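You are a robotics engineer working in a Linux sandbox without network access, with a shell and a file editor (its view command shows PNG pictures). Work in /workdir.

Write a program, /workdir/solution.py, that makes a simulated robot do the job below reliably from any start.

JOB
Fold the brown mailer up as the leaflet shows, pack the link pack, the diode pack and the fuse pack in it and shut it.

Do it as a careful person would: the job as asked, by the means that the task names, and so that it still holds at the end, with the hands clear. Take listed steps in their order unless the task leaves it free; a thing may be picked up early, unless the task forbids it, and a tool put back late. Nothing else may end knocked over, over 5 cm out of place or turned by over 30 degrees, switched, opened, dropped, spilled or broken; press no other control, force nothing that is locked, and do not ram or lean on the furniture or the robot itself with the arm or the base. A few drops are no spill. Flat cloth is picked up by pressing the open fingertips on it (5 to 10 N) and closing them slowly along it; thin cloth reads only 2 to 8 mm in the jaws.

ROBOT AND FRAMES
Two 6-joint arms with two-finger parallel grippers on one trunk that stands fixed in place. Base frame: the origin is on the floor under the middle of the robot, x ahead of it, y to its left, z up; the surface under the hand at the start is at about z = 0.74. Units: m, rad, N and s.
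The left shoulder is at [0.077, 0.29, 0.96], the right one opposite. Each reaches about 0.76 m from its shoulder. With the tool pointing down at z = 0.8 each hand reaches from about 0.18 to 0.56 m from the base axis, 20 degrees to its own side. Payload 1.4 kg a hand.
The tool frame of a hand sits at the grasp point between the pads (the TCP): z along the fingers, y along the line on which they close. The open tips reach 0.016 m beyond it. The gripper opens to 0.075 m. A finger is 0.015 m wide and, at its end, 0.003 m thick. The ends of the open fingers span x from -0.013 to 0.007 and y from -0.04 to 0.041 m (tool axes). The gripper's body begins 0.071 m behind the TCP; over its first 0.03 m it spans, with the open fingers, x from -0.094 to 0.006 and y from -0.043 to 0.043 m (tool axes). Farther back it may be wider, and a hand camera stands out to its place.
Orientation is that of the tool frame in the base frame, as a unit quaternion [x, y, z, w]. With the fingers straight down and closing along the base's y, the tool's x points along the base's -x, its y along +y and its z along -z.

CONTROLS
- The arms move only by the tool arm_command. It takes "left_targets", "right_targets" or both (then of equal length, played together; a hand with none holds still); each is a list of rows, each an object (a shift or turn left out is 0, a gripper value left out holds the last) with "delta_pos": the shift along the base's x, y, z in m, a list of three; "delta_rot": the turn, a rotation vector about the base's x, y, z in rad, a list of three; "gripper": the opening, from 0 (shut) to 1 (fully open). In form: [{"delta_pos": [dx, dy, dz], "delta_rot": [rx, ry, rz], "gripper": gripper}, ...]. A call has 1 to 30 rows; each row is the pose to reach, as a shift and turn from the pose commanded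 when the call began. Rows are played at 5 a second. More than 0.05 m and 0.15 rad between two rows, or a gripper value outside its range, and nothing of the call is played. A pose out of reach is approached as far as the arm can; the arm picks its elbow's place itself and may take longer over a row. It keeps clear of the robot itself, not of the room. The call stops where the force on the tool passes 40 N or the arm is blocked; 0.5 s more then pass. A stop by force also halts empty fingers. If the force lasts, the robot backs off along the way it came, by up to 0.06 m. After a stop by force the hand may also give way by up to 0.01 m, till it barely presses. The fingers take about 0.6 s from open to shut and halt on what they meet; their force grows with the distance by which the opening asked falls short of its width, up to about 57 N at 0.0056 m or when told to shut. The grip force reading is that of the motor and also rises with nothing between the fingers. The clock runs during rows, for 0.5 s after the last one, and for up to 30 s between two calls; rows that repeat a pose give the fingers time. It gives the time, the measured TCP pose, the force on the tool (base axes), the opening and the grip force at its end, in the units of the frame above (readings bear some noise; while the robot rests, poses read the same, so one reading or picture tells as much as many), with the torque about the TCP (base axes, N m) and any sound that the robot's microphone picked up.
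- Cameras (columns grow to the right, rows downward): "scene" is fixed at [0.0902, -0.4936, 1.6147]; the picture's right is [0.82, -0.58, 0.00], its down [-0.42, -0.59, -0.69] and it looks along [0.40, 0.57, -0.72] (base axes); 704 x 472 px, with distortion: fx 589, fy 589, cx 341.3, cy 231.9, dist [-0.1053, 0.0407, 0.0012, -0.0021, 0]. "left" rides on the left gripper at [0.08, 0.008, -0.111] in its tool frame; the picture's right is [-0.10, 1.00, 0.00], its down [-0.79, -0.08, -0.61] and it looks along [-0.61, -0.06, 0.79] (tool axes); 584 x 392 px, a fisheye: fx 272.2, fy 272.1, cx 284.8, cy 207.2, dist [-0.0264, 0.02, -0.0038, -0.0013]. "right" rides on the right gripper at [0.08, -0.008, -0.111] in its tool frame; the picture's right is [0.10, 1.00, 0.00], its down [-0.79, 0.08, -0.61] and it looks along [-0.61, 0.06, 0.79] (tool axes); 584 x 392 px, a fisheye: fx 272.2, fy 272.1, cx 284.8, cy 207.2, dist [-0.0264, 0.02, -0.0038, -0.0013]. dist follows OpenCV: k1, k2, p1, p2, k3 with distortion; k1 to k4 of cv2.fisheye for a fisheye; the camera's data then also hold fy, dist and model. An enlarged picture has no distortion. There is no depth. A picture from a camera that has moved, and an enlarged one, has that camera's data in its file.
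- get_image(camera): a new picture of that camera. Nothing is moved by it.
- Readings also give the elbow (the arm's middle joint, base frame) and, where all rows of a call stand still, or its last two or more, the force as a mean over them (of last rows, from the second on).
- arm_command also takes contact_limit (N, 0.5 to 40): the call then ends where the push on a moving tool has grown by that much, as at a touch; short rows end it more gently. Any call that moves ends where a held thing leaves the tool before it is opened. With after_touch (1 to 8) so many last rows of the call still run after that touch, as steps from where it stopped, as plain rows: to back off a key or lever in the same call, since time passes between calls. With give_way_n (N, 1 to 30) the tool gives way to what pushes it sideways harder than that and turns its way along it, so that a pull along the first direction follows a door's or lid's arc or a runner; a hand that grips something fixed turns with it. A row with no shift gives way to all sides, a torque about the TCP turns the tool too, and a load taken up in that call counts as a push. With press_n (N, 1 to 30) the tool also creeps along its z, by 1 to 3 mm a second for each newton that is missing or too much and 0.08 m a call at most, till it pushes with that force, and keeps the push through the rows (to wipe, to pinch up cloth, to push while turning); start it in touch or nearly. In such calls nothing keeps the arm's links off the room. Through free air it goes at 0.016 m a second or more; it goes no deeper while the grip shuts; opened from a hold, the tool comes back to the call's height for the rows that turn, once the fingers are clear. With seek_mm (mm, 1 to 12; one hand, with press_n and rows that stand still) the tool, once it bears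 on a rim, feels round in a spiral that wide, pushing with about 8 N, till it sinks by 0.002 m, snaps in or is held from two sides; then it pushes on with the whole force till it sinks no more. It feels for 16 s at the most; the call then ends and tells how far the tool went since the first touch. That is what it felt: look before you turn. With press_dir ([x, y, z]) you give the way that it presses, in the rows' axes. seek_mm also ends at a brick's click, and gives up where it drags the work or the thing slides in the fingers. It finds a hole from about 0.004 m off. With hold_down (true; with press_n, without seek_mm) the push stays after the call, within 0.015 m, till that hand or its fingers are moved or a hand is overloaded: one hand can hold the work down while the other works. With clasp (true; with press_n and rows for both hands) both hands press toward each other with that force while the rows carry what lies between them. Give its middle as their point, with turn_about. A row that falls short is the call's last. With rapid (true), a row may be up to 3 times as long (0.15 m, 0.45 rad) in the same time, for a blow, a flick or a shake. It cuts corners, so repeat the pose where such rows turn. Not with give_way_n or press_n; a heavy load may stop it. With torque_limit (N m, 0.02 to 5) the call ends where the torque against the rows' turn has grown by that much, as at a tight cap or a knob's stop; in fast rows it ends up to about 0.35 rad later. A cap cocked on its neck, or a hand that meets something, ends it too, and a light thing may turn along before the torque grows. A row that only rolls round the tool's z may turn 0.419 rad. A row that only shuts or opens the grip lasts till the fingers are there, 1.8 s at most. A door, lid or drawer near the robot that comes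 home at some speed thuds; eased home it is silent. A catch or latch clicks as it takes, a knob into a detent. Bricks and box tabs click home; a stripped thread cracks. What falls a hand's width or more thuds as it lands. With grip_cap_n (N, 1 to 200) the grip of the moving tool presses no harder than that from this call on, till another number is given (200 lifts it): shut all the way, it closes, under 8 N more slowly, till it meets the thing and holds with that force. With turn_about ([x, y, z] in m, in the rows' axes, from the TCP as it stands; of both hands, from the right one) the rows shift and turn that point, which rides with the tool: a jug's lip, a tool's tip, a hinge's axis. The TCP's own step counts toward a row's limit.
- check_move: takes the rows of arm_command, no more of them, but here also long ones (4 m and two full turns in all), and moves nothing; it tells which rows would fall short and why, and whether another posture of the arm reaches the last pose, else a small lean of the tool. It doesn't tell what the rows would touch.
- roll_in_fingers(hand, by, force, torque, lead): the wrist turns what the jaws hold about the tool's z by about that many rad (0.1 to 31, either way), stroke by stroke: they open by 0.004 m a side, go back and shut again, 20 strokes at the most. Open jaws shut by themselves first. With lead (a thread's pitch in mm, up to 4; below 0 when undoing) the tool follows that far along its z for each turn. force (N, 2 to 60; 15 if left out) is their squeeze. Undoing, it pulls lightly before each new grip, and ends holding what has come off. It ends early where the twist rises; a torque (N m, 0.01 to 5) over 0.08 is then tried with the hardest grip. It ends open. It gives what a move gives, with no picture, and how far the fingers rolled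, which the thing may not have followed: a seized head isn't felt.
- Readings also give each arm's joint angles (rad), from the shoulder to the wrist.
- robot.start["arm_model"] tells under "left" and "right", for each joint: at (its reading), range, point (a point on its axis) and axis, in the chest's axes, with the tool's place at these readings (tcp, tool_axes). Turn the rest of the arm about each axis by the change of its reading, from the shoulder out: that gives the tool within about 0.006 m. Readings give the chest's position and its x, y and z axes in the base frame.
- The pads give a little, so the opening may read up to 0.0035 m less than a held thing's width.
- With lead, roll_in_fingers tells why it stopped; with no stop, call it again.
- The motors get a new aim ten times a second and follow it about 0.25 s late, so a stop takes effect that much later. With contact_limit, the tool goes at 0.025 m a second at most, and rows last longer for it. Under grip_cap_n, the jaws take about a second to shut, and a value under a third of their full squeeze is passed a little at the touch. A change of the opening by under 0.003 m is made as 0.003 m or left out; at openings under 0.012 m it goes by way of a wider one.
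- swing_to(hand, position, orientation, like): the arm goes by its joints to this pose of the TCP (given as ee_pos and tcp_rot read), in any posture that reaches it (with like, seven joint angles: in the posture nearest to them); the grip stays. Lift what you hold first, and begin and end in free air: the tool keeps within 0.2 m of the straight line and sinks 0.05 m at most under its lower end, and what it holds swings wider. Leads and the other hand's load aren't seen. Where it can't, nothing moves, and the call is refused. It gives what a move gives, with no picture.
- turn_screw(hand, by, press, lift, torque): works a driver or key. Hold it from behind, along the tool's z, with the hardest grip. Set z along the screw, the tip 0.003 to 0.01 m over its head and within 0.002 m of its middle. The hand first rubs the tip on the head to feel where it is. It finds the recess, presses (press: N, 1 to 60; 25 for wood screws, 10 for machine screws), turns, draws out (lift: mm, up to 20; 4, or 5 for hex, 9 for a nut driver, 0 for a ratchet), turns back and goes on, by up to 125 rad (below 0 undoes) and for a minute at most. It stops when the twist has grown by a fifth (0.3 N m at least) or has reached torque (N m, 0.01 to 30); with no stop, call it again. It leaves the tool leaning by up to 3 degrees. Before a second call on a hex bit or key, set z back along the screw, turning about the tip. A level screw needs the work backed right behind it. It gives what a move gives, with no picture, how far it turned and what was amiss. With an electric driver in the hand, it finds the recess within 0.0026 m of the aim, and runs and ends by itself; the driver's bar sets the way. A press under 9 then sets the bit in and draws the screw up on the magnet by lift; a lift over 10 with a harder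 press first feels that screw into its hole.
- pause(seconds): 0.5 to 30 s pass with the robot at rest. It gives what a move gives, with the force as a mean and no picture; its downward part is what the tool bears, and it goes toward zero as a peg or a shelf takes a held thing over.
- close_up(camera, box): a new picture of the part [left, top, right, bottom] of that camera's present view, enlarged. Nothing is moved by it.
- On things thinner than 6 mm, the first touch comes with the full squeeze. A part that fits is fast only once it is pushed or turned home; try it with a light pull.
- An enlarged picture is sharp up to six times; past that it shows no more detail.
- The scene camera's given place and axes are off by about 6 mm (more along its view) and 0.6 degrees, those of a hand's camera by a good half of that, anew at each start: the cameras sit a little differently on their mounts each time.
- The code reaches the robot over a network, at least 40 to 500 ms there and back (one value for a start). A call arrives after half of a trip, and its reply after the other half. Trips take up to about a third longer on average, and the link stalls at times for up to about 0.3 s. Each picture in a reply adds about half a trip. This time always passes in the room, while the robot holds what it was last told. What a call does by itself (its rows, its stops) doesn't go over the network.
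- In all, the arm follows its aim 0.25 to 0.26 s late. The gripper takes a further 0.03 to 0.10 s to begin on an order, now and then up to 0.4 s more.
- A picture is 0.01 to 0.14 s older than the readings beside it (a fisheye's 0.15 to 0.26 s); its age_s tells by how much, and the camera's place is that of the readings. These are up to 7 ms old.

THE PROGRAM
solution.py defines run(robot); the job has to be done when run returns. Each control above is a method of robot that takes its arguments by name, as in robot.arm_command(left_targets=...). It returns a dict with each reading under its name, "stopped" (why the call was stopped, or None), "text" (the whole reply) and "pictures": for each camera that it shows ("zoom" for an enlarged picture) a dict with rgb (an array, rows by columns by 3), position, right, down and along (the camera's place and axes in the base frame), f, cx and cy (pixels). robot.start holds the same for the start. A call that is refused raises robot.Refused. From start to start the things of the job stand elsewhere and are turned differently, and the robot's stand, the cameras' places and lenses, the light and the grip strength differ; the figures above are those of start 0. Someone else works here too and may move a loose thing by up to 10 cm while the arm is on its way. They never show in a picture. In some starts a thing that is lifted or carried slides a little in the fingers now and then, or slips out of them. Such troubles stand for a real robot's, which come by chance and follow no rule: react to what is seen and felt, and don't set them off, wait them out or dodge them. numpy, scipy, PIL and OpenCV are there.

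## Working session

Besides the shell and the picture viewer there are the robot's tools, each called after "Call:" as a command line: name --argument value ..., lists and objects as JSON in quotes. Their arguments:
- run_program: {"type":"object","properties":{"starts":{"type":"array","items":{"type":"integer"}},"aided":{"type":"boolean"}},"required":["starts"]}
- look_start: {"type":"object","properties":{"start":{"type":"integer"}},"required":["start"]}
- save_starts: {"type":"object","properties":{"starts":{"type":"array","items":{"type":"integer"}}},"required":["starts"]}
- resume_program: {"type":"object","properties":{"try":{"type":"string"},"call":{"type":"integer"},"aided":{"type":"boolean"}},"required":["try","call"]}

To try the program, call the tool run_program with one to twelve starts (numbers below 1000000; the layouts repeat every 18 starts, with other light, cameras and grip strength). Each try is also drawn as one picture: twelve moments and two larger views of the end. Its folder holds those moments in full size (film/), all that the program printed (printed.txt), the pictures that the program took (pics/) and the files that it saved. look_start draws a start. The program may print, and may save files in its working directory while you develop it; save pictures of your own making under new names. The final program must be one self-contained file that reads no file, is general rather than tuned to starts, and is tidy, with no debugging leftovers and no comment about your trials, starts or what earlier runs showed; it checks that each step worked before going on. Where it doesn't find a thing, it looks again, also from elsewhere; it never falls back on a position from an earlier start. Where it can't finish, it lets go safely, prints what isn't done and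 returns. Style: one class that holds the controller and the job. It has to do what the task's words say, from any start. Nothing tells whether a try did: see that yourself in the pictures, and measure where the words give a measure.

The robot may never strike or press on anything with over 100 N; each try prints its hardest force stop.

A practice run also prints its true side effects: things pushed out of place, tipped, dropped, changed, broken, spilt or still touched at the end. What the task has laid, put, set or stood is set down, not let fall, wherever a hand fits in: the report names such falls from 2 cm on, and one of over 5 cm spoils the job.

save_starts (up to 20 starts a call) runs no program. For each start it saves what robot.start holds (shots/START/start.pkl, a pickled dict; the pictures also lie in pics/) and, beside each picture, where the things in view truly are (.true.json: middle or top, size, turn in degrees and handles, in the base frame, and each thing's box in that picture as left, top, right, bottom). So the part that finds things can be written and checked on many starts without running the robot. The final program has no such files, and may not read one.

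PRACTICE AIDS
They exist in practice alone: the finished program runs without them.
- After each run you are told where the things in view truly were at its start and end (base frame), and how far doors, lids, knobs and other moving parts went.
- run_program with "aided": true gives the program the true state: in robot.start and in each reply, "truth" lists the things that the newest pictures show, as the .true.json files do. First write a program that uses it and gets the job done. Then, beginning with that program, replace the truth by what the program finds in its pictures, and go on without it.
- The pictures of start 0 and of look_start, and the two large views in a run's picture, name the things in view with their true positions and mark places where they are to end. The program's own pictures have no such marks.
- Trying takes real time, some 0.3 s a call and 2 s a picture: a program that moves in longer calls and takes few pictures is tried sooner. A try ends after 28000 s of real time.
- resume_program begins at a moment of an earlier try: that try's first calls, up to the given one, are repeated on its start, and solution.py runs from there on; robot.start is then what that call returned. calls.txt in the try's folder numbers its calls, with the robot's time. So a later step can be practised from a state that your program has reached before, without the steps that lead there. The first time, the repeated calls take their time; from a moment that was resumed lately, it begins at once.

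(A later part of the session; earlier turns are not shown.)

```bash
cd /workdir && ls runs | tail -30 && wc -l src/*.py && cat src/g_fold.py
```

```text
076_start25
076_start26
076_start31
076_start35
077_start36
077_start37
077_start39
077_start41
077_start42
077_start43
077_start44
077_start45
077_start46
077_start49
077_start52
077_start53
078_start42
079_start44
080_start41
080_start46
080_start49
080_start53
080_start56
080_start58
080_start60
080_start61
080_start65
080_start66
080_start68
080_start69
  261 src/a_geometry.py
  375 src/b_vision.py
  154 src/c_poses.py
  177 src/d_control.py
   73 src/e_seeing.py
  200 src/f_packs.py
  547 src/g_fold.py
 1787 total
    # ------------------------------------------------------------------ folding

    def grip(self, hand, T):
        """Shuts the jaws on a panel's faces."""
        self.move({hand: (T, 0)}, hold=3, grip_cap_n=200)
        if self.gap(hand) < GRIPPED:
            raise RuntimeError('the grip missed the card')

    def pin(self, hand, T, force, gap=0.):
        """Holds the floor down with the fingertips."""
        self.move({hand: [(shifted(T, z=.03), gap), shifted(T, z=.008), shifted(T, z=.004), (T, gap, -2 * Z),
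                          (T, gap, -force * Z)]}, step=.02, grip_cap_n=20)

    def unpin(self, hand):
        T = self.here(hand)
        self.move({hand: [(T, None, SLACK), shifted(T, z=.088)]}, step=.03, angle=.13)

    def withdraw(self, hand):
        """Lets go and backs a hand out along its fingers and up."""
        T = self.here(hand)
        gap = min(JAWS, max(.025, self.gap(hand) + .012))
        self.move({hand: [(T, gap, SLACK)] * 4 + [backed(T, .03), shifted(backed(T, .04), z=.06)]}, step=.015, hold=2)

    def off_site(self, site):
        """How far the mailer's flap ends lie from where they would be at this site."""
        ends = [[0, .2, 0], [0, -.2, 0]]
        return np.linalg.norm(apply(self.mailer(), ends) - apply(site, ends), axis=1).max()

    def bring(self, tolerance=.011):
        """Draws the blank to the work site with the fingertips of both hands."""
        for attempt in range(6):
            if self.off_site(self.site) < tolerance + .002 * attempt:
                return
            start, self.frame = self.mailer(), pose([0, 0, TABLE])
            x = .088 if min(start[0, 3], self.site[0, 3]) < .335 else 0
            points = {hand: [apply(invert(self.frame) @ T, [x, k * .135, CARD]) * [1, k, 1] for T in (start, self.site)]
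                      for hand, k in SIGN.items()}
            keys = {hand: upright(first, 0, 5) for hand, (first, _) in points.items()}
            self.travel({hand: (shifted(T, z=.07), 0) for hand, T in keys.items()}, hold=2)
            if not self.locate([self.view(hand) for hand in HANDS], {}):
                self.look(*HANDS)
            elif self.off_site(start) < .008:
                self.frame = pose([0, 0, TABLE])
                self.drag(keys, {hand: last - first for hand, (first, last) in points.items()}, 9, 2.5)
                self.state[PLACE] = place_of(self.site)
                self.look(*HANDS)
        if self.off_site(self.site) > tolerance + .011:
            raise RuntimeError('the blank would not slide into reach')

    def pinch_up(self, hand, toe, outward, width, turned, roll):
        """Sets one fingertip down behind a crease, takes the panel's edge with the other and rolls the panel up."""
        toe, side = np.array(toe), -np.sign(upright(toe, *turned)[:3, 1] @ outward)
        edge = toe @ outward + width

        def rolled(angle, gap=JAWS):
            R = turn(np.cross(outward, Z), angle)
            return pose(toe - R @ toe, R) @ upright(toe, *turned, finger_tip(side, gap + .002))

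        self.travel({hand: (shifted(rolled(4), z=.04), JAWS)})
        self.move({hand: shifted(rolled(4), z=.008)})
        self.move({hand: [(rolled(4), JAWS, -2 * Z)] * 2 + [(rolled(4), JAWS, -14 * Z)]}, step=.004)
        toe[:2] = self.tip(hand, finger_tip(side, JAWS + .002))[:2]
        width = edge - toe @ outward
        gap = min(JAWS, width + .009)
        self.move({hand: [(rolled(4, gap), gap), rolled(1, gap), rolled(-2.5, gap)]}, hold=1, grip_cap_n=20)
        short = to_vector(self.here(hand)[:3, :3] @ self.aimed(hand)[:3, :3].T) @ np.cross(outward, Z) / DEG
        flat = -2.5 - np.clip(short, 0, 3)
        self.move({hand: [(rolled(flat, gap), gap, -18 * Z), (rolled(flat, width), 0)]}, hold=2, grip_cap_n=10)
        # The outer finger slides up to the edge as its load goes over to the other one.
        self.move({hand: [rolled(angle, width) for angle in np.linspace(flat, 5, 19)]})
        self.move({hand: [rolled(angle, self.gap(hand)) for angle in np.linspace(12, roll, 4)]}, hold=3, grip_cap_n=15)
        self.move({hand: [(rolled(roll), JAWS, -10 * Z)] * 3 + [(rolled(30), JAWS, SLACK), shifted(rolled(24), z=.006),
                                                               shifted(rolled(24), z=.045)]}, step=.02)

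    def lift_flap(self, hand):
        self.bring(.03)
        self.pinch_up(hand, [-.008, .171, CARD], Y, .0665, (0, 10, 0), 48 - max(0, self.bend(f'{hand} inner') - 3))
        self.look(hand, expected={f'{hand} inner': 20})

    def lift_front(self):
        self.bring(.03)
        self.pinch_up(RIGHT, [-.052, .06, CARD], -X, .069, (-90, 0, -20), 44)
        self.look(RIGHT, expected={'front': 17})

    def raise_front(self):
        """Bends the front wall far over, so that it springs back to upright."""
        self.bring(.03)
        lean = np.interp(self.mailer()[0, 3], [.34, .37], [2, 20])
        start = shifted(front_push(17, lean)[0], -.013)
        holder = upright([.04, .045, CARD], -90, 0, -36)
        self.travel({RIGHT: (shifted(start, z=.06), JAWS), LEFT: (shifted(holder, z=.06), .0225)})
        self.pin(LEFT, holder, 25, .0225)
        self.move({RIGHT: creeping(start)}, step=.02)
        self.move({RIGHT: [front_push(angle, lean) for angle in (17, 30, 45, 60, 75, 90, 105, 120)]}, step=.007)
        for last, angle in ((120, 137), (137, 151), (151, 151)):
            force = turn(Y, angle - last) @ self.needed_force(RIGHT) + turn(Y, angle) @ Z * .08 * (angle - last)
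            self.move({RIGHT: (front_push(angle)[0], .045, force * min(1, 13 / np.linalg.norm(force)))}, .006, hold=1)
        self.wait(10)
        easing = [(*front_push(angle)[:2], share * front_push(angle)[2])
                  for angle, share in ((135, .6), (120, .4), (100, .1), (75, 0))]
        self.move({RIGHT: easing + [shifted(backed(easing[-1][0], .04), z=.01)]}, step=.015)
        self.unpin(LEFT)
        self.look(*HANDS, expected={'front': 88, 'left front ear': -14, 'right front ear': -14})

    def fork_wing(self):
        """Lifts the blank by its front wall, so that the right hand gets round the wing and grips it."""
        self.bring(.03)
        fork = wing_fork()
        self.travel({RIGHT: (shifted(fork, 0, .06, .06), .06), LEFT: (shifted(front_grip(), z=.05), .045)})
        self.move({LEFT: front_grip()}, step=.025)
        self.grip(LEFT, front_grip())
        self.move({LEFT: [front_grip(5), front_grip(17)],
                   RIGHT: [shifted(fork, 0, .06, .03), shifted(fork, 0, .055, .005)]}, step=.015, hold=1)
        self.move({RIGHT: fork}, step=.015)
        raised = [wing_grip(12, 27, .178, .11, 86), wing_grip(27, 22, .178, .11, 100)]
        self.move({LEFT: [front_grip(8.5), front_grip()], RIGHT: raised}, step=.015, hold=1)
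        self.grip(RIGHT, raised[-1])
        self.move({LEFT: [(front_grip(), .0225)] * 3 + [shifted(front_grip(), z=.045)]}, step=.025)
        self.assume({'back': 22, 'lid': 4, 'right wing': 22})

    def raise_back(self):
        """Stands the back wall and the lid up by the right wing, while the left hand pins the floor."""
        if self.bend('back') < 28:
            self.fork_wing()
        else:
            self.grip_from_side(RIGHT, wing_grip(self.bend('back'), self.bend('right wing'), .178, .11, 100))
        pin, angles = upright([-.008, 0, CARD], -90, 10, -16), self.state[BENDS].copy()
        self.move({LEFT: (shifted(pin, z=.085), 0)}, step=.025)
        self.pin(LEFT, pin, 16)
        self.locate([self.view(LEFT)], {})
        self.state[BENDS] = angles
        tip = self.tip(RIGHT)
        at = (.0565 + np.hypot(tip[0] - .0565, tip[2]), .092 + (tip[1] - .092) / np.cos(self.bend('right wing') * DEG), 100)
        self.move({RIGHT: [(wing_grip(back, wing, *at), 0, turn(Y, -back) @ [-.5, 0, .7 + .024 * back])
                           for back, wing in ((40, 20), (60, 15), (82, 7)) if back > self.bend('back')]}, hold=1)
        lag = np.clip(self.aimed(RIGHT)[0, 3] - self.here(RIGHT)[0, 3] - .003, -.01, 0)
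        self.move({RIGHT: (shifted(wing_grip(83, 7, *at), lag), 0, [-3, 0, -14])})
        self.assume({'back': 80})
        self.unpin(LEFT)
        self.travel({LEFT: upright([-.04, .2, .12], -60, 10, -25)})
        self.take_hold(RIGHT, 'wing', wing_grip(86, 5, *at), [-3, 0, -16], lag)
        self.look(LEFT, expected={'back': 85, 'lid': 2, 'right wing': 5})
        if self.bend('back') < 65:
            self.holder = self.held = None
            raise RuntimeError('the back wall did not come up')

    def steady(self):
        """Has the holding hand press the mailer on the table, where the mailer now is."""
        self.move({self.holder: (shifted(self.hold, self.hold_lead), 0, self.hold_push)}, hold=1)
        if not self.is_held():
            raise RuntimeError('the hold on the mailer was lost')

    def is_held(self):
        return self.gap(self.holder) > GRIPPED and np.linalg.norm(self.tip(self.holder) - apply(self.hold, TIP)) < .028

    def straighten(self):
        """Moves the holding hand so that the back wall, as last seen, comes upright."""
        error = self.bend('back') - 87.5
        self.lean_back(np.clip(self.hold_lead + .0008 * error * (abs(error) > 1.5), -.016, .006))

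    def lean_back(self, lead):
        """Leans the back wall out by the holding hand, as long as no side wall keeps it upright."""
        if not self.is_braced():
            self.hold_lead = lead
        self.steady()

    def is_braced(self):
        return max(self.bend(f'{hand} top') for hand in HANDS) >= 60

    def shift_tray(self, tolerance):
        """Carries the mailer, by its front wall and with the holding hand, to where its sides can be reached."""
        self.site = on_table(TRAY_X, self.site[1, 3], 0)
        holder, hand = self.holder, OTHER[self.holder or LEFT]
        for attempt in range(3):
            if self.off_site(self.site) < tolerance + .004 * attempt:
                return
            T, way = self.grip_front(hand), invert(self.mailer()) @ shifted(self.site, .003)
            keys = {hand: [(T, 0, [3 if holder else 0, 0, -1]), sided(hand, way) @ T]}
            if holder:
                held = shifted(self.hold, self.hold_lead)
                keys[holder] = [(held, 0, [-3, 0, -4]), sided(holder, way) @ held]
            self.move(keys, step=.008, hold=1)
            self.state[PLACE] = place_of(self.site)
            self.frame = self.mailer()
            if holder:
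                self.steady()
            self.release(hand, 'front')
            self.look(hand)

    def fold_back_ear(self, hand):
        def key(angle, effort=1.):
            T, axes = back_ear_push(angle)
            return T, 0, effort * axes[:, 2] * (.4 + .016 * angle)

        self.hold_lid(OTHER[hand])
        start, most = key(-24)[0], 144 + 10 * (self.attempt > 0)
        self.travel({hand: (shifted(start, -.01, .045, .05), 0)})
        self.move({hand: [shifted(start, 0, .03, .02), start]}, step=.025)
        self.move({hand: [key(angle) for angle in np.linspace(-10, most, 10)]}, step=.01, angle=.12, hold=15)
        self.move({hand: [key(120, .4), key(95, 0), key(70, 0), shifted(key(70)[0], 0, .05, .06)]}, step=.02, angle=.14)
        self.look(hand, expected={f'{hand} back ear': 84})

    def fold_front_ear(self, hand):
        self.hold_lid(OTHER[hand])
        T = front_ear_grip(32)[0]
        start = shifted(T, *apply(front_ear_grip(-8)[0], TIP) - apply(T, TIP) + .004 * X)
        self.travel({hand: (shifted(start, z=.06), .055)})
        self.move({hand: start}, step=.02)
        self.move({hand: [(start, .015), (start, .015), (blend(start, T, .5), 0)]})
        self.grip(hand, T)
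        self.move({hand: [front_ear_grip(angle) for angle in np.linspace(40, 150, 7)]}, angle=.13, hold=20)
        if self.gap(hand) < GRIPPED:
            raise RuntimeError('the ear slipped out of the grip')
        self.assume({f'{hand} front ear': 85})
        end = front_ear_grip(88, 0)
        self.move({hand: [front_ear_grip(120, .4), end] + [(end[0], .019)] * 2 + [shifted(end[0], z=.045)]},
                  step=.02, angle=.14)
        self.look(hand)

    def take_hold(self, hand, part, T, push, lead=0.):
        """Presses the mailer down with a hand that has gripped this part of it, and has the other hand let go."""
        other, other_part, keys = self.holder, self.held, {hand: (shifted(T, lead), 0, push)}
        if other:
            keys[other] = (self.here(other), 0, SLACK)
        self.move(keys, hold=int(not other))
        self.holder, self.held, self.hold, self.hold_push, self.hold_lead = hand, part, T, np.array(push), lead
        if other:
            self.release(other, other_part)
            self.look(other)

    def release(self, hand, part):
        """Opens a holding hand and takes it off the lid or the front wall."""
        T = self.here(hand)
        self.move({hand: [(T, 0, SLACK)] + [(T, .035)] * 3 + [shifted(T, 0, .055 * (part != 'front'), .08)]}, step=.025)

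    def let_go(self):
        hand, part = self.holder, self.held
        if hand:
            self.holder = self.held = None
            self.release(hand, part)
            self.look(hand)

    def lid_grip(self, x, y, heading):
        """Grip on the lid as it now stands, over the wing."""
        return face_grip(panel('lid', back=self.bend('back'), lid=self.bend('lid')), x, y, -heading)

    def grip_from_side(self, hand, T):
        self.travel({hand: [(shifted(T, -.04, .06, .09), .055), shifted(T, 0, .055, .08)]})
        self.move({hand: [backed(T, .02), T]}, step=.025)
        self.grip(hand, T)

    def hold_lid(self, hand):
        """Has a hand hold the mailer down by its lid, at a place where the other hand reaches its side."""
        if (self.holder, self.held) == (hand, 'lid'):
            return self.shift_tray(.03)
        if not self.holder and not self.is_braced():
            self.raise_back()
        if self.holder == hand:
            self.hold_lid(OTHER[hand])
        self.grip_from_side(hand, self.lid_grip(.162, .083, 122))
        self.take_hold(hand, 'lid', wing_grip(88, 0, .162, .083, 122), [-3, 0, -18], -.001)
        self.shift_tray(.016)

    def roll_side(self, hand):
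        """Raises a side wall, from wherever it stands, rolls its flap over the ears and locks it."""
        self.hold_lid(OTHER[hand])
        outer, flap = self.bend(f'{hand} outer'), self.bend(f'{hand} top') + self.bend(f'{hand} inner')
< truncated lines 307-309 >
...fold_back_ear(hand)
        if (self.attempt or hand == RIGHT) and outer < 38:
            self.bend_wing_back(hand)
        if outer < 38 and flap < 42:
            self.push_flap(hand, outer, outer + flap)
        else:
            # A flap that has been bent far is too limp to carry the wall up.
            if outer < 38:
                self.push_corner(hand, outer)
            self.push_outer_wall(hand)
        self.lock_side(hand)

    def bend_wing_back(self, hand):
        """Bends a wing, such as the one by which the lid was raised, out of the side flap's way."""
        self.grip_from_side(hand, wing_grip(89, 3, .176, .126, 122))
        self.move({hand: (wing_grip(90, -13, .176, .126, 122), 0, X)}, hold=5)
        self.release(hand, 'wing')
        self.look(hand, expected={f'{hand} wing': -5})

    def push_flap(self, hand, outer, heading):
        """Raises a side wall by its flap, first by the flap's edge and then on its face."""
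        def ahead(path):
            return [(max(outer, at[0]), *at[1:]) for at in path if at[1] > heading - 4]

        if heading < 60:
            start = flap_edge_push(outer, heading, np.interp(heading, [22, 58], [22, 28]), .016)
        else:
            start = flap_face_push(outer, heading, .044, 32, 0, 0)[0]
        start, lead = shifted(start, y=.011 + .0001 * heading * (heading > 30)), self.hold_lead
        # Leaning the lid back takes its wing further out of the way.
        self.lean_back(lead + .002)
        self.travel({hand: (shifted(start, 0, -.005 * (heading < 30), .05), 0)})
        self.move({hand: creeping(start)}, step=.02)
        keys = [(flap_edge_push(*at), 0, [0, -1.4, .7])
                for at in ahead([(0, 22, 23, .016), (8, 38, 25, .018), (22, 58, 28, .02)])]
        keys += [flap_face_push(*at) for at in ahead([(40, 82, .044, 32, 0, 1.1), (58, 106, .042, 34, .02, 1.2)])]
        self.move({hand: keys}, step=.01)
        if self.lag(hand)[1] < -.009:
            raise RuntimeError('the side flap caught on something')
        self.move({hand: [flap_face_push(76, 130, .042, 30, .06, 1.2), flap_face_push(88, 152, .043, 26, JAWS, 1.3)]}, .01)
        self.lean_back(lead)
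        self.move({hand: flap_pinch(175, .036, 26)}, step=.006, hold=2, grip_cap_n=12)
        if self.lag(hand)[1] < -.018:
            raise RuntimeError('the finger ran off the side flap')
        self.move({hand: flap_pinch(192, .036, 24)}, step=.004)

    def push_corner(self, hand, outer):
        """Bends a side wall up by its upper edge, so that it stays at half height."""
        start = shifted(corner_push(outer)[0], y=.016)
        self.travel({hand: (shifted(start, 0, .032, .085), 0)})
        self.move({hand: [shifted(start, 0, .028, .022), *creeping(start)]}, step=.02)
        self.sweep(hand, corner_push, lambda angle: 1.5 + .02 * angle, (outer, outer + 22, 68, 92), 3)
        self.ease_off(hand, corner_push, ((70, 1), (45, 0)), (0, .06, .04))
        self.look(hand, expected={f'{hand} outer': 48})
        if self.bend(f'{hand} outer') < 35:
            raise RuntimeError('the side wall did not come up')

    def push_outer_wall(self, hand):
        """Stands up a side wall from half height with the outer finger, while the inner one bends its flap over."""
        def key(y, z, gap, force):
            return astride([.021, y, z], 44, -30, finger_tip(-1, gap)), gap, -force * Y

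        self.travel({hand: key(.18, .14, JAWS, 0)})
        self.move({hand: [key(.175, .094, JAWS, 0), key(.14, .09, JAWS, 1), key(.115, .082, JAWS, 1)]}, step=.012)
        for at in ((.1, .08, JAWS, 1), (.092, .078, .06, 2), (.082, .076, .05, 4), (.072, .074, .044, 5)):
            self.move({hand: key(*at)}, step=.006, hold=3, grip_cap_n=12)

    def lock_side(self, hand):
        """Pinches the inner wall against the outer one and presses them down till the tabs click."""
        self.clicked = False
        self.move({hand: [flap_pinch(208, .036, 22), flap_pinch(220, .037, 19), flap_pinch(232, .038, 15)]}, step=.004)
        T, _, force = flap_pinch(255, .041, 4)
        self.move({hand: (T, .0165, force)}, step=.006)
        self.move({hand: palm_press(.026, 0, 0)}, hold=4)
        if not .006 < self.gap(hand) < .024:
            raise RuntimeError('the inner wall did not come down inside the ears')
        self.move({hand: palm_press(.011, 0, 14)}, step=.006, hold=6, grip_cap_n=8)
        for gap in (.01, .0094, .0107):
            self.press_wall(hand, gap)
        self.move({hand: palm_press(.008, .018, 20)}, hold=4, grip_cap_n=20)
        T = palm_press(.012, 0, 0)[0]
        self.move({hand: [(T, .026, SLACK), shifted(T, z=.02), shifted(T, z=.085)]}, step=.025, hold=1)
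        locked = dict.fromkeys(sprung_side(hand), 90)
        self.assume({f'{hand} front ear': 88, f'{hand} back ear': 88, **sprung_side(hand)})
        self.look(hand, expected=locked)
        # Only the outer wall shows in outline. It stays upright once the tabs hold, and they click only once.
        holds = self.bend(f'{hand} outer') > 78 and (self.clicked or self.attempt > 0)
        self.assume(locked if holds else {f'{hand} top': 40, f'{hand} inner': 72})

    def press_wall(self, hand, gap):
        """Presses a side wall's top ever harder with the gripper's body, while the jaws only guide it, till it clicks."""
        if not self.clicked:
            self.move({hand: [palm_press(.016, .015, 0)] * 3 + [palm_press(.016, gap, 0)]}, hold=3, grip_cap_n=12)
        for force in (8, 14, 18, 22, 25):
            if not self.clicked:
                self.move({hand: palm_press(.011, gap, force)}, step=.006, hold=3, grip_cap_n=12)

    def sweep(self, hand, push_at, force_at, stages, seconds, holder_push=None):
        """Pushes a flap through its arc in stages, correcting for how far the fingertips trail at each."""
        lead = np.zeros(3)
        for first, last in zip(stages, stages[1:]):
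            angles = np.linspace(first, last, int((last - first) / 14) + 2)[1:]
            keys = {hand: [(shifted(T, *axes @ lead), 0, axes[:, 2] * force_at(angle))
                           for angle, (T, axes) in zip(angles, map(push_at, angles))]}
            if holder_push:
                keys[self.holder] = [(self.hold, 0, self.hold_push + holder_push(angle)) for angle in angles]
            self.move(keys, step=.011, angle=.12, hold=int(5 * seconds) * (last == stages[-1]))
            T, axes = push_at(last)
            error = axes.T @ (apply(T, TIP) - self.tip(hand))
            if np.linalg.norm(error) > .03:
                raise RuntimeError('the flap would not give way')
            lead = np.clip(lead + .8 * error, -.015, .015)

    def ease_off(self, hand, push_at, forces, away):
        """Lets a flap spring back against the fingertips and takes them away."""
        keys = [(push_at(angle)[0], 0, push_at(angle)[1][:, 2] * force) for angle, force in forces]
        self.move({hand: keys + [shifted(keys[-1][0], *away)]}, step=.02, angle=.14)

    def hold_lid_high(self, hand):
        """Has a hand hold the lid near its top, which leaves the tuck flap and the other wing free."""
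        if (self.holder, self.held) == (hand, 'top'):
            return
        if not self.holder:
            self.shift_tray(.04)
        steep, T = (self.lid_grip(.188, .072, heading) for heading in (130, 116))
        self.travel({hand: [(shifted(steep, -.08, .1, .04), .045), shifted(steep, 0, .094, .04)]})
        self.move({hand: [backed(T, .02), T]}, step=.025)
        self.grip(hand, T)
        self.take_hold(hand, 'top', wing_grip(88, 0, .188, .072, 116), [0, 0, -12])

    def grip_front(self, hand):
        T = panel('front', front=self.bend('front')) @ invert(panel('front', front=90)) @ FRONT_HOLD
        self.travel({hand: (shifted(T, z=.06), .034)})
        self.move({hand: T}, step=.02)
        self.grip(hand, T)
        return T

    def hold_front(self, hand):
        if (self.holder, self.held) != (hand, 'front'):
            self.take_hold(hand, 'front', self.grip_front(hand), [0, 0, -8])

    def fold_tuck(self, hand):
        self.hold_lid_high(OTHER[hand])
        start = shifted(tuck_push(0)[0], .022)
        self.travel({hand: [(shifted(start, -.05, .12), 0), shifted(start, 0, .09, .01)]})
        self.move({hand: start}, step=.025)
        self.sweep(hand, tuck_push, lambda angle: np.interp(angle, [0, 15, 45, 90, 130], [.6, 1.9, 3, 3.9, 4.6]),
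                   (0, 34, 42, 60, 80, 105, 126, 126), 5,
                   lambda angle: np.interp(angle, [0, 20, 60, 120], [0, 2, 2.5, 0]) * X)
        self.ease_off(hand, tuck_push, ((105, 1.5), (80, 0), (55, 0)), (-.01, .115, 0))
        self.look(hand, expected={'tuck': 78})

    def fold_wing(self, hand):
        """Folds a wing in and, since it shows only from the far side, frees the other hand to look at it."""
        def push_at(angle):
            return wing_push(angle, 0 if first else 8)

        first, wing = hand == RIGHT, f'{hand} wing'
        (self.hold_lid_high if first else self.hold_front)(OTHER[hand])
        start = shifted(push_at(0)[0], .018)
        self.travel({hand: (shifted(start, 0, .04, .03), 0)})
        self.move({hand: start}, step=.025)
        self.sweep(hand, push_at, lambda angle: .5 + .015 * angle, (0, 70, 125, 155), 3.5)
        self.ease_off(hand, push_at, ((130, .8), (100, 0), (70, 0)), (-.03, .05, .02))
        self.assume({wing: 88})
        self.look(hand)
        if first:
            self.hold_front(hand)
        else:
            self.let_go()
        self.assume({wing: 0})
        self.look(OTHER[hand], expected={wing: 88})

    def shut(self, hand):
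        """Pinches the tuck flap to the lid, leads it in behind the front wall and presses the lid down."""
        def stage(keys, gain=.8, **options):
            self.move({hand: [(shifted(T, *lead), gap, push) for T, gap, push in keys]}, **options)
            lead[:] = np.clip(lead + gain * (apply(keys[-1][0], TIP) - self.tip(hand)), -.015, .015)

        def pinch(angle, *rest):
            return tuck_pinch(max(angle, lid), *rest)

        self.let_go()
        lead, lid = np.zeros(3), self.bend('lid') * (self.attempt > 0)
        start, gap, _ = pinch(0, 66, .042, 0, .06) if lid < 66 else lid_press(lid - 8, 4, 0, .026, .06)
        self.travel({hand: [(shifted(start, -.05, .04, .03), gap), shifted(start, z=.015)]})
        if lid < 66:
            stage([pinch(0, 80, .042, 0, .058), pinch(3, 97, .04, 1, .054), pinch(6, 110, .038, 1.5, .046)],
                  step=.007, grip_cap_n=14)
            stage([pinch(9, 118, .037, 1.5), pinch(13, 122, .036, 2)], step=.006, hold=1)
            stage([pinch(24, 122, .036, 2), pinch(36, 122, .036, 2)], step=.009)
            stage([pinch(46, 122, .036, 1.5), pinch(56, 121, .036, 1.5)], step=.009)
            stage([pinch(68, 118, .036, 1.5)], gain=.5, step=.008)
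            stage([lid_press(69, 26, 2, .032, .046), lid_press(71, 15, 2.5, .028, .055),
                   lid_press(75, 4, 3, .026, .06)], gain=0, step=.006)
        stage([lid_press(83, -4, 4, .025, .06), lid_press(92, -8, 6, .024, .06), lid_press(92, -8, 10, .024, .06)],
              step=.008, hold=2)
        self.wait(12)
        self.unpin(hand)
        self.assume({'tuck': 88, 'left wing': 90, 'right wing': 90})
        self.look(*HANDS, expected={'lid': 90})

    # ------------------------------------------------------------------ the job

    def recover(self, expected):
        """After a mishap: renews the hold on the mailer, takes the free hands away and looks."""
        self.carrying, self.frame = False, self.mailer()
        if self.holder and not self.is_held():
            self.holder = self.held = None
        if self.holder:
            self.steady()
        elif not self.is_braced() and self.bend('back') > 20:
            expected = {'back': self.bend('back') / 2, **expected}
            self.assume({'back': 0})
        free = [hand for hand in HANDS if hand != self.holder]
        for hand in free:
            self.withdraw(hand)
        self.look(*free, expected=expected)

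    def persist(self, goal, step, *arguments):
        """Repeats a step till it runs through or, if its goal names a crease and an angle, till that bend is seen."""
        def unbent():
            return {crease: angle for crease, angle in goal.items() if self.bend(crease) < angle}

        for self.attempt in range(4):
            try:
                step(*arguments)
                if not unbent():
                    return
                trouble = f'the {next(iter(goal))} did not stay folded'
            except RuntimeError as error:
                trouble = str(error)
                self.recover(after_mishap(unbent()))
                if goal and not unbent():
                    return
            print(f'Setback: {trouble}')
        raise RuntimeError(trouble)

    def steps(self):
        """Each step's name, its goal (see persist) and its method with any arguments."""
        return [('find the blank', {}, self.survey),
                ('make room', {}, self.clear_site),
                ('bring the blank', {}, self.bring),
                *((f'lift the {hand} flap', {f'{hand} inner': 12}, self.lift_flap, hand) for hand in HANDS),
                ('lift the front wall', {'front': 12}, self.lift_front),
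                ('raise the front wall', {'front': 75}, self.raise_front),
                ('raise the back wall', {'back': 65}, self.raise_back),
                *((f'fold the {hand} {ear}', {f'{hand} {ear}': 60}, step, hand) for hand in (RIGHT, LEFT)
                  for ear, step in (('back ear', self.fold_back_ear), ('front ear', self.fold_front_ear))),
                *((f'roll in the {hand} side', {f'{hand} top': 60}, self.roll_side, hand) for hand in HANDS),
                *((f'pack the {name}', {}, self.pack, name) for name in PACKS),
                ('fold the tuck flap', {'tuck': 55}, self.fold_tuck, RIGHT),
                *((f'fold the {hand} wing', {f'{hand} wing': 35}, self.fold_wing, hand) for hand in (RIGHT, LEFT)),
                ('shut the lid', {'lid': 82}, self.shut, LEFT)]

    def stand_down(self):
        """Lets go of whatever the hands hold and takes them out of the way."""
        self.carrying, self.frame = False, self.mailer()
        for hand in sorted(HANDS, key=lambda hand: hand == self.holder):
            try:
                self.withdraw(hand)
                self.rest(hand)
            except (RuntimeError, self.robot.Refused) as error:
                print(f'The {hand} hand is not clear: {error}')

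    def run(self):
        steps = self.steps()
        for done, (_, *step) in enumerate(steps):
            try:
                self.persist(*step)
            except (RuntimeError, self.robot.Refused) as error:
                print(f'Stopped: {error}. Not done: ' + ', '.join(name for name, *_ in steps[done:]))
                self.stand_down()
                return


def run(robot):
    Job(robot).run()
```

```bash
cd /workdir && python3 dev/lg.py 080_start46 17 20 | cut -c1-220 | head -120
```

```text
== 17 fold the tuck flap call 310 t 627
311 hold_lid_high L(55,169,168)e(-1,3,-5)g45f[-7,-1,-2] box(1,-4)0
312 hold_lid_high L(54,77,127)e(-3,5,-6)g45f[2,2,1]
313 grip L(55,76,126)e(-2,4,-7)g2.3f[2,2,4] box(1,-3)0
314 take_hold L(62,78,124)e(1,6,-9)g2.3f[-3,-1,14] [link(404,5,753)-177,2] box(1,-4)0 tilt2
315 fold_tuck R(92,125,227)e(-1,0,-2)g0.0f[-11,1,-2] box(2,-4)0 tilt1
316 fold_tuck R(92,34,218)e(-2,-1,-1)g0.0f[-6,2,0]
317 sweep R(51,38,215)e(7,3,-0)g0.0f[11,-2,1] L(58,77,123)e(-3,5,-10)g2.3f[-6,2,13] [link(397,7,752)-180,0] [diod(393,61,752)177,0] [fuse(397,112,752)178,0] box(-3,-1)-3 tuck=15 lw=3
318 sweep R(45,38,214)e(12,5,2)g0.0f[10,0,3] L(58,77,123)e(-3,5,-10)g2.3f[-8,2,14] tuck=21
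319 sweep R(29,37,206)e(12,6,8)g0.0f[9,1,4] L(58,77,124)e(-3,5,-9)g2.3f[-8,0,12] tuck=46
320 sweep R(19,37,185)e(6,7,8)g0.0f[6,2,6] L(60,77,123)e(-1,5,-10)g2.3f[-2,2,12] box(-3,-1)-3 tilt2 lid=1 tuck=79
321 sweep R(22,37,165)e(6,9,6)g0.0f[3,0,6] L(60,78,123)e(-1,6,-10)g2.3f[-4,1,12] tuck=114
322 sweep R(31,34,142)e(9,7,-4)g0.0f[0,1,5] L(61,76,123)e(0,4,-10)g2.3f[-2,0,12] [link(401,6,754)-179,3] [diod(396,60,754)179,3] [fuse(399,111,754)179,3] box(-1,-2)-1 tilt3 tuck=144
323 sweep R(22,34,150)e(6,7,-6)g0.0f[5,-4,1] L(62,76,124)e(1,4,-9)g2.3f[-2,1,13] box(-0,-3)-1 tilt2 tuck=127
324 ease_off R(21,150,204)e(1,0,-2)g0.0f[6,-2,0] tuck=84
LOC v64 [0.394 0.053 0.555] 0.3s 0.95 off(1,2)-0.5 back=90/85 lid=-0/3 tuck=84/78! lfe=90/80! lbe=90/80! lw=1/7
327 steady L(61,82,123)e(0,10,-10)g2.3f[-2,4,13] box(1,1)0 tilt1 lid=-2
== 18 fold the right wing call 327 t 670
328 fold_wing R(84,179,144)e(-2,3,-5)g0.0f[-10,-1,0] [link(404,5,753)-178,1]
329 fold_wing R(81,137,117)e(-5,1,-2)g0.0f[0,0,2]
330 sweep R(9,114,115)e(-12,0,-5)g0.0f[4,1,-2] box(1,0)0 tilt2 rw=39
331 sweep R(17,77,113)e(-12,-0,-11)g0.0f[-3,3,4] [link(412,2,759)-175,9] [diod(404,55,760)-178,9] [fuse(403,106,759)-177,9] box(6,-2)2 tilt9 lid=7 lw=-1 rw=75
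332 sweep R(32,60,110)e(-15,-1,-19)g0.0f[-4,1,3] [link(419,0,760)-173,10] [diod(409,53,761)-175,10] [fuse(406,104,760)-174,10] box(11,-5)5 tilt10 lw=-5 rw=95
333 ease_off R(-8,163,141)e(1,-0,1)g0.0f[4,-2,-2] [link(414,1,757)-174,7] [diod(405,54,758)-177,7] [fuse(404,105,758)-176,7] box(8,-4)3 tilt7 lid=4 lw=-3 rw=41
LOC v65 [0.407 0.052 4.068] 3.4s 0.78 off(-8,-2)-0.0 BAD back=90/84 lfe=90/82! lbe=90/82! lo=90/76! lw=-3/2 rw=41/85!
336 steady L(55,80,124)e(-6,8,-9)g2.3f[5,0,9] [link(416,-1,752)-173,0] [diod(406,52,752)-176,0] [fuse(404,103,752)-175,0] box(-5,-3)1 lid=-3
337 grip_front R(-63,64,98)e(-4,2,-6)g34f[-5,4,1] box(-5,-3)1 tilt1
338 grip_front R(-64,64,40)e(-4,2,-4)g34f[0,1,3]
339 grip R(-62,60,40)e(-2,-2,-4)g2.5f[1,1,3] box(-7,-3)1 front=87
340 take_hold R(-63,61,38)e(-3,-1,-6)g2.5f[1,1,13] L(55,78,126)e(-1,-1,2)g2.3f[7,1,-1]
341 release L(53,135,203)e(-2,2,-4)g35f[-3,-3,-3] box(-7,-3)1 tilt1 back=89 lid=-1
LOC v66 [0.401 0.05  4.164] 3.5s 0.83 off(0,-2)-0.1 back=89/86 rfe=90/82! rbe=90/69! ri=90/86 rw=41/84!
344 steady R(-58,62,39)e(1,0,-5)g2.5f[6,-3,1] [link(413,-2,754)-174,2] [diod(403,51,754)-177,2] [fuse(402,102,754)-176,2] box(-1,-3)-0 tilt2
LOC v67 [0.4   0.047 3.635] 3.2s 0.87 off(0,0)0.4 front=88/77! lid=-1/-4 lw=0/20! rfe=90/81! rbe=90/63! ro=90/85 rt=90/83! rw=41/86!
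347 steady R(-60,62,39)e(-0,-0,-5)g2.5f[6,-3,3] [link(410,-5,754)-175,2] [diod(401,48,754)-178,2] [fuse(400,99,754)-177,2] box(-2,-3)-1 tilt2
== 19 fold the left wing call 347 t 721
348 fold_wing L(84,180,144)e(-2,4,-5)g0.0f[-9,-3,0] box(-2,-4)-1 tilt2
349 fold_wing L(82,137,117)e(-4,1,-2)g0.0f[0,0,3]
350 sweep L(11,115,114)e(-5,2,-2)g0.0f[5,4,-2] [link(408,-6,756)-175,4] box(-3,-4)-1 tilt4 front=90 lw=55
351 sweep L(23,75,113)e(-4,3,-8)g0.0f[0,4,4] [diod(400,46,753)-178,2] [fuse(400,98,753)-177,2] box(-3,-5)-1 tilt2 front=88 lw=119
352 sweep L(45,61,121)e(3,6,-5)g0.0f[-1,3,4] [link(410,-10,751)-177,0] [diod(403,43,751)-180,0] [fuse(404,95,751)-179,0] box(-1,-8)-3 front=86 lid=-5 lt=89 lw=138
353 ease_off L(-16,166,132)e(-1,3,-4)g0.0f[3,0,-2] box(-1,-8)-3 tilt1 front=88 lw=78
LOC v68 [0.398 0.04  0.981] 3.9s 0.87 off(1,-1)0.1 lt=89/95 lw=78/89! rfe=90/83! rbe=90/61! rt=89/83! rw=41/92!
356 steady R(-61,64,39)e(-1,2,-5)g2.5f[5,-2,2] [link(405,-15,754)-178,2] [diod(399,39,754)180,2] [fuse(400,90,754)-180,2] box(-2,-6)0 tilt2 lid=-1
357 release R(-58,64,121)e(3,-1,2)g35f[0,0,-4] [link(405,-15,751)-178,0] [diod(399,38,751)180,0] [fuse(401,90,751)-180,0] box(-3,-6)0
LOC v69 [0.395 0.032 0.46 ] 0.3s 0.90 off(0,3)0.6 lfe=90/76! lo=90/93 li=90/96 rfe=90/81! rbe=90/55! rt=89/80! rw=41/94!
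LOC v70 [0.395 0.031 0.48 ] 0.2s 0.91 off(1,3)0.6 lfe=90/75! lo=90/94 li=90/96 lw=78/78 rfe=90/81! rbe=90/55! rt=89/80! rw=41/94!
== 20 shut the lid call 361 t 756
362 shut L(55,23,201)e(-1,4,-6)g59f[-8,3,-3] box(1,3)1
363 stage L(31,25,155)e(-8,5,-4)g44f[6,-1,1] lid=4 tuck=114
364 stage L(32,24,151)e(-2,8,-1)g33f[8,0,4] lid=6 tuck=126
365 stage L(10,19,137)e(6,6,9)g37f[6,-1,5] box(-0,2)1 back=91 lid=19 tuck=128
366 stage L(5,11,126)e(26,-4,31)g38f[6,0,7] [link(394,-23,751)-177,0] [diod(387,32,751)-179,0] [fuse(388,84,751)-179,0] box(-11,-4)1 tuck=146 lt=93 li=88
367 stage L(10,9,126)e(47,-15,55)g40f[6,2,14] box(-11,-4)1 tilt1 lid=21 tuck=158 lt=95 li=85 rw=39
368 stage L(-27,14,95)e(40,-14,20)g60f[-2,2,8] [link(367,-22,751)-176,0] [diod(363,32,751)-177,0] [fuse(361,85,751)-177,0] box(-40,-3)4 lid=12 tuck=92 rw=41
369 stage L(-5,19,91)e(67,-10,34)g60f[-1,3,22] [link(372,-22,764)-176,15] [diod(367,33,764)-177,15] [fuse(366,86,763)-177,15] box(-38,-3)4 tilt15 lid=21
371 unpin L(-2,23,177)e(2,4,-2)g59f[-1,1,-4] [link(368,-21,754)-178,3] [diod(366,33,754)-179,3] [fuse(365,86,754)-179,3] box(-38,-2)2 tilt3 back=89 lid=5 tuck=68
LOC v71 [  0.349   0.092 -34.414] 7.0s 0.82 off(-1,2)-0.5 lfe=90/68! lbe=90/72! lt=93/88 lw=77/86! rbe=90/56! rt=89/94 rw=42/88!
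376 shut L(8,-22,162)e(-30,-41,-40)g60f[-8,0,-2] [link(390,24,752)162,0] [diod(409,66,752)162,0] [fuse(422,103,752)162,0] box(62,-28)16 front=90 lid=7 tuck=96 lt=92
377 stage L(3,-24,118)e(-32,-43,-40)g45f[-8,-2,1] lid=11 tuck=117 li=87
378 stage L(7,-9,126)e(-36,-43,-37)g33f[-5,0,1] [diod(411,68,751)162,0] [fuse(425,104,751)161,0] box(63,-26)15 lid=8 tuck=108
379 stage L(-20,-6,102)e(-36,-42,-39)g35f[5,1,0] box(64,-25)15 lid=10 tuck=90
380 stage L(-46,-5,76)e(-44,-42,-42)g38f[5,0,-2]
381 stage L(-47,-5,59)e(-40,-41,-42)g42f[5,1,-1]
382 stage L(-66,-7,59)e(-30,-41,-46)g59f[-6,-1,0]
383 stage L(-70,-4,34)e(-28,-40,-54)g59f[-6,0,2]
385 unpin L(-92,-40,87)e(-23,-36,-34)g59f[0,1,-3] [link(395,22,751)163,0] [diod(413,65,751)163,0] [fuse(426,101,751)163,0] box(68,-27)17
LOC v73 [  0.389   0.029 -17.314] 5.3s 0.90 off(-0,2)0.4 tuck=89/94 lfe=90/77! lt=92/79! lw=77/81 rfe=90/77! rbe=90/48! rt=89/93 ri=90/95 rw=42/79!
390 shut L(39,19,200)e(0,0,-3)g60f[-10,1,-4] box(-0,2)0
391 stage L(28,19,157)e(-8,-1,-2)g45f[0,0,3] tuck=111
392 stage L(25,19,148)e(-9,-1,-2)g34f[9,0,3] box(1,2)0 lid=13 tuck=125
393 stage L(11,19,136)e(1,-2,8)g37f[6,0,4] back=91 lid=20 tuck=128
394 stage L(9,20,126)e(24,-3,29)g37f[5,0,5] [link(388,24,751)164,0] [diod(405,67,751)165,0] [fuse(416,104,751)165,0] box(-7,1)2 tuck=146
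395 stage L(10,18,128)e(47,-6,58)g40f[6,0,9] [link(387,24,754)165,3] [diod(404,67,755)165,3] [fuse(415,104,755)165,3] box(-7,1)2 tilt3 tuck=157 lt=95 li=85 rw=38
396 stage L(-23,19,94)e(43,-5,19)g60f[-2,0,7] [link(358,31,751)166,0] [diod(372,75,751)166,0] [fuse(379,114,751)167,0] box(-38,-0)3 lid=12 tuck=92 lw=76 rw=41
397 stage L(-3,23,91)e(69,-2,33)g60f[-2,1,22] [link(362,30,764)166,15] [diod(376,74,763)166,15] [fuse(383,113,763)167,15] box(-36,-0)3 tilt15 lid=21 tuck=94
399 unpin L(-1,27,178)e(2,4,-1)g60f[-1,0,-3] [link(360,32,755)165,4] [diod(374,75,755)166,4] [fuse(381,113,755)166,4] box(-37,0)2 tilt4 back=89 lid=5 tuck=67
LOC v75 [ 0.383  0.053 -8.851] 0.5s 0.91 off(-1,1)-0.1 lfe=90/77! lt=94/78! li=86/93! lw=76/88! rfe=90/77! rbe=90/48! rt=89/93 ri=90/95 rw=42/89!
403 shut L(52,23,202)e(2,4,-4)g59f[-9,3,-2] box(-1,1)-0 lid=8 tuck=76
404 stage L(31,22,158)e(-8,2,-1)g45f[9,0,3] lid=10 tuck=112
405 stage L(27,22,148)e(-7,5,-1)g33f[8,1,2] lid=12 tuck=127
406 stage L(10,20,135)e(3,4,7)g36f[6,-2,4] back=91 lid=19 tuck=130
407 stage L(9,16,126)e(26,-2,29)g37f[6,0,6] [link(385,44,752)170,1] [diod(395,89,752)170,1] [fuse(399,128,752)170,1] box(-6,-1)-1 tilt1 lid=21 tuck=146
408 stage L(14,14,127)e(51,-8,56)g42f[4,3,11] tuck=156 rw=38
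409 stage L(-23,15,94)e(44,-10,19)g60f[-2,0,6] [link(352,48,751)174,0] [diod(359,94,751)174,0] [fuse(364,134,752)174,0] box(-38,-3)3 lid=12 tuck=93 rw=41
410 stage L(-2,18,90)e(70,-7,33)g60f[-2,2,22] [link(357,47,764)174,15] [diod(364,94,763)174,15] [fuse(369,134,763)174,15] box(-36,-2)3 tilt15 lid=21 tuck=97
412 unpin L(0,22,178)e(1,5,-1)g59f[0,1,-4] [link(353,48,755)173,4] [diod(361,94,755)173,4] [fuse(367,133,755)173,4] box(-38,-2)2 tilt4 back=89 lid=5 tuck=68
LOC v77 [ 0.383  0.053 -8.851] 7.1s 0.19 ERR True off(58,31)80.9 BAD lid=5/2 tuck=38/88! lfe=90/77! lbe=90/75! lt=94/78! li=87/93 lw=75/90! rw=42/90!
LOC v77 [ 0.383  0.053 -8.851] 13.0s 0.05 ERR True off(44,5)61.9 BAD lid=5/2 tuck=3/88! lbe=90/75! lt=94/78! li=87/93 lw=75/90! rfe=90/77! rw=42/90!
LOC v79 [ 0.383  0.053 -8.851] 13.1s 0.04 ERR True off(129,112)112.9 BAD lid=6/2 tuck=25/88! lfe=90/77! lbe=90/75! lt=94/78! li=87/93 lw=75/90! rw=42/90!
RECOVER the mailer was not recognised
428 withdraw L(-43,257,251)e(8,-2,9)g24f[-1,-1,-2] [link(578,142,751)-76,0] [diod(536,132,751)-76,0] [fuse(498,124,751)-76,0] box(182,105)113 lid=10 tuck=27 lt=92
429 withdraw R(42,258,254)e(3,-3,10)g25f[-1,-1,-2] li=87
LOC v83 [ 0.383  0.053 -8.851] 7.0s 0.47 ERR True off(182,105)112.9 BAD lid=10/2! tuck=27/88! lfe=90/77! lbe=90/75! lt=92/78! li=87/93 lw=75/90!
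LOC v83 [ 0.383  0.053 -8.851] 11.7s 0.44 ERR True off(182,105)112.9 BAD lid=10/2! tuck=27/88! lfe=90/77! lbe=90/75! lt=92/78! li=87/93 lw=75/90!
LOC v85 [ 0.383  0.053 -8.851] 11.3s 0.38 ERR True off(182,105)112.9 BAD lid=10/2! tuck=27/88! lfe=90/77! lbe=90/75! lt=92/78! li=87/93 lw=75/90!
441 withdraw L(-43,259,243)e(1,-1,-0)g25f[1,-1,-3]
443 withdraw R(34,258,247)e(-3,-1,3)g25f[-2,-1,-4]
END shut the lid 444 1026.0  box(182,105)113 back=90 lid=10 tuck=27 lfe=90 lbe=90 lo=90 lt=92 li=87 lw=75
```

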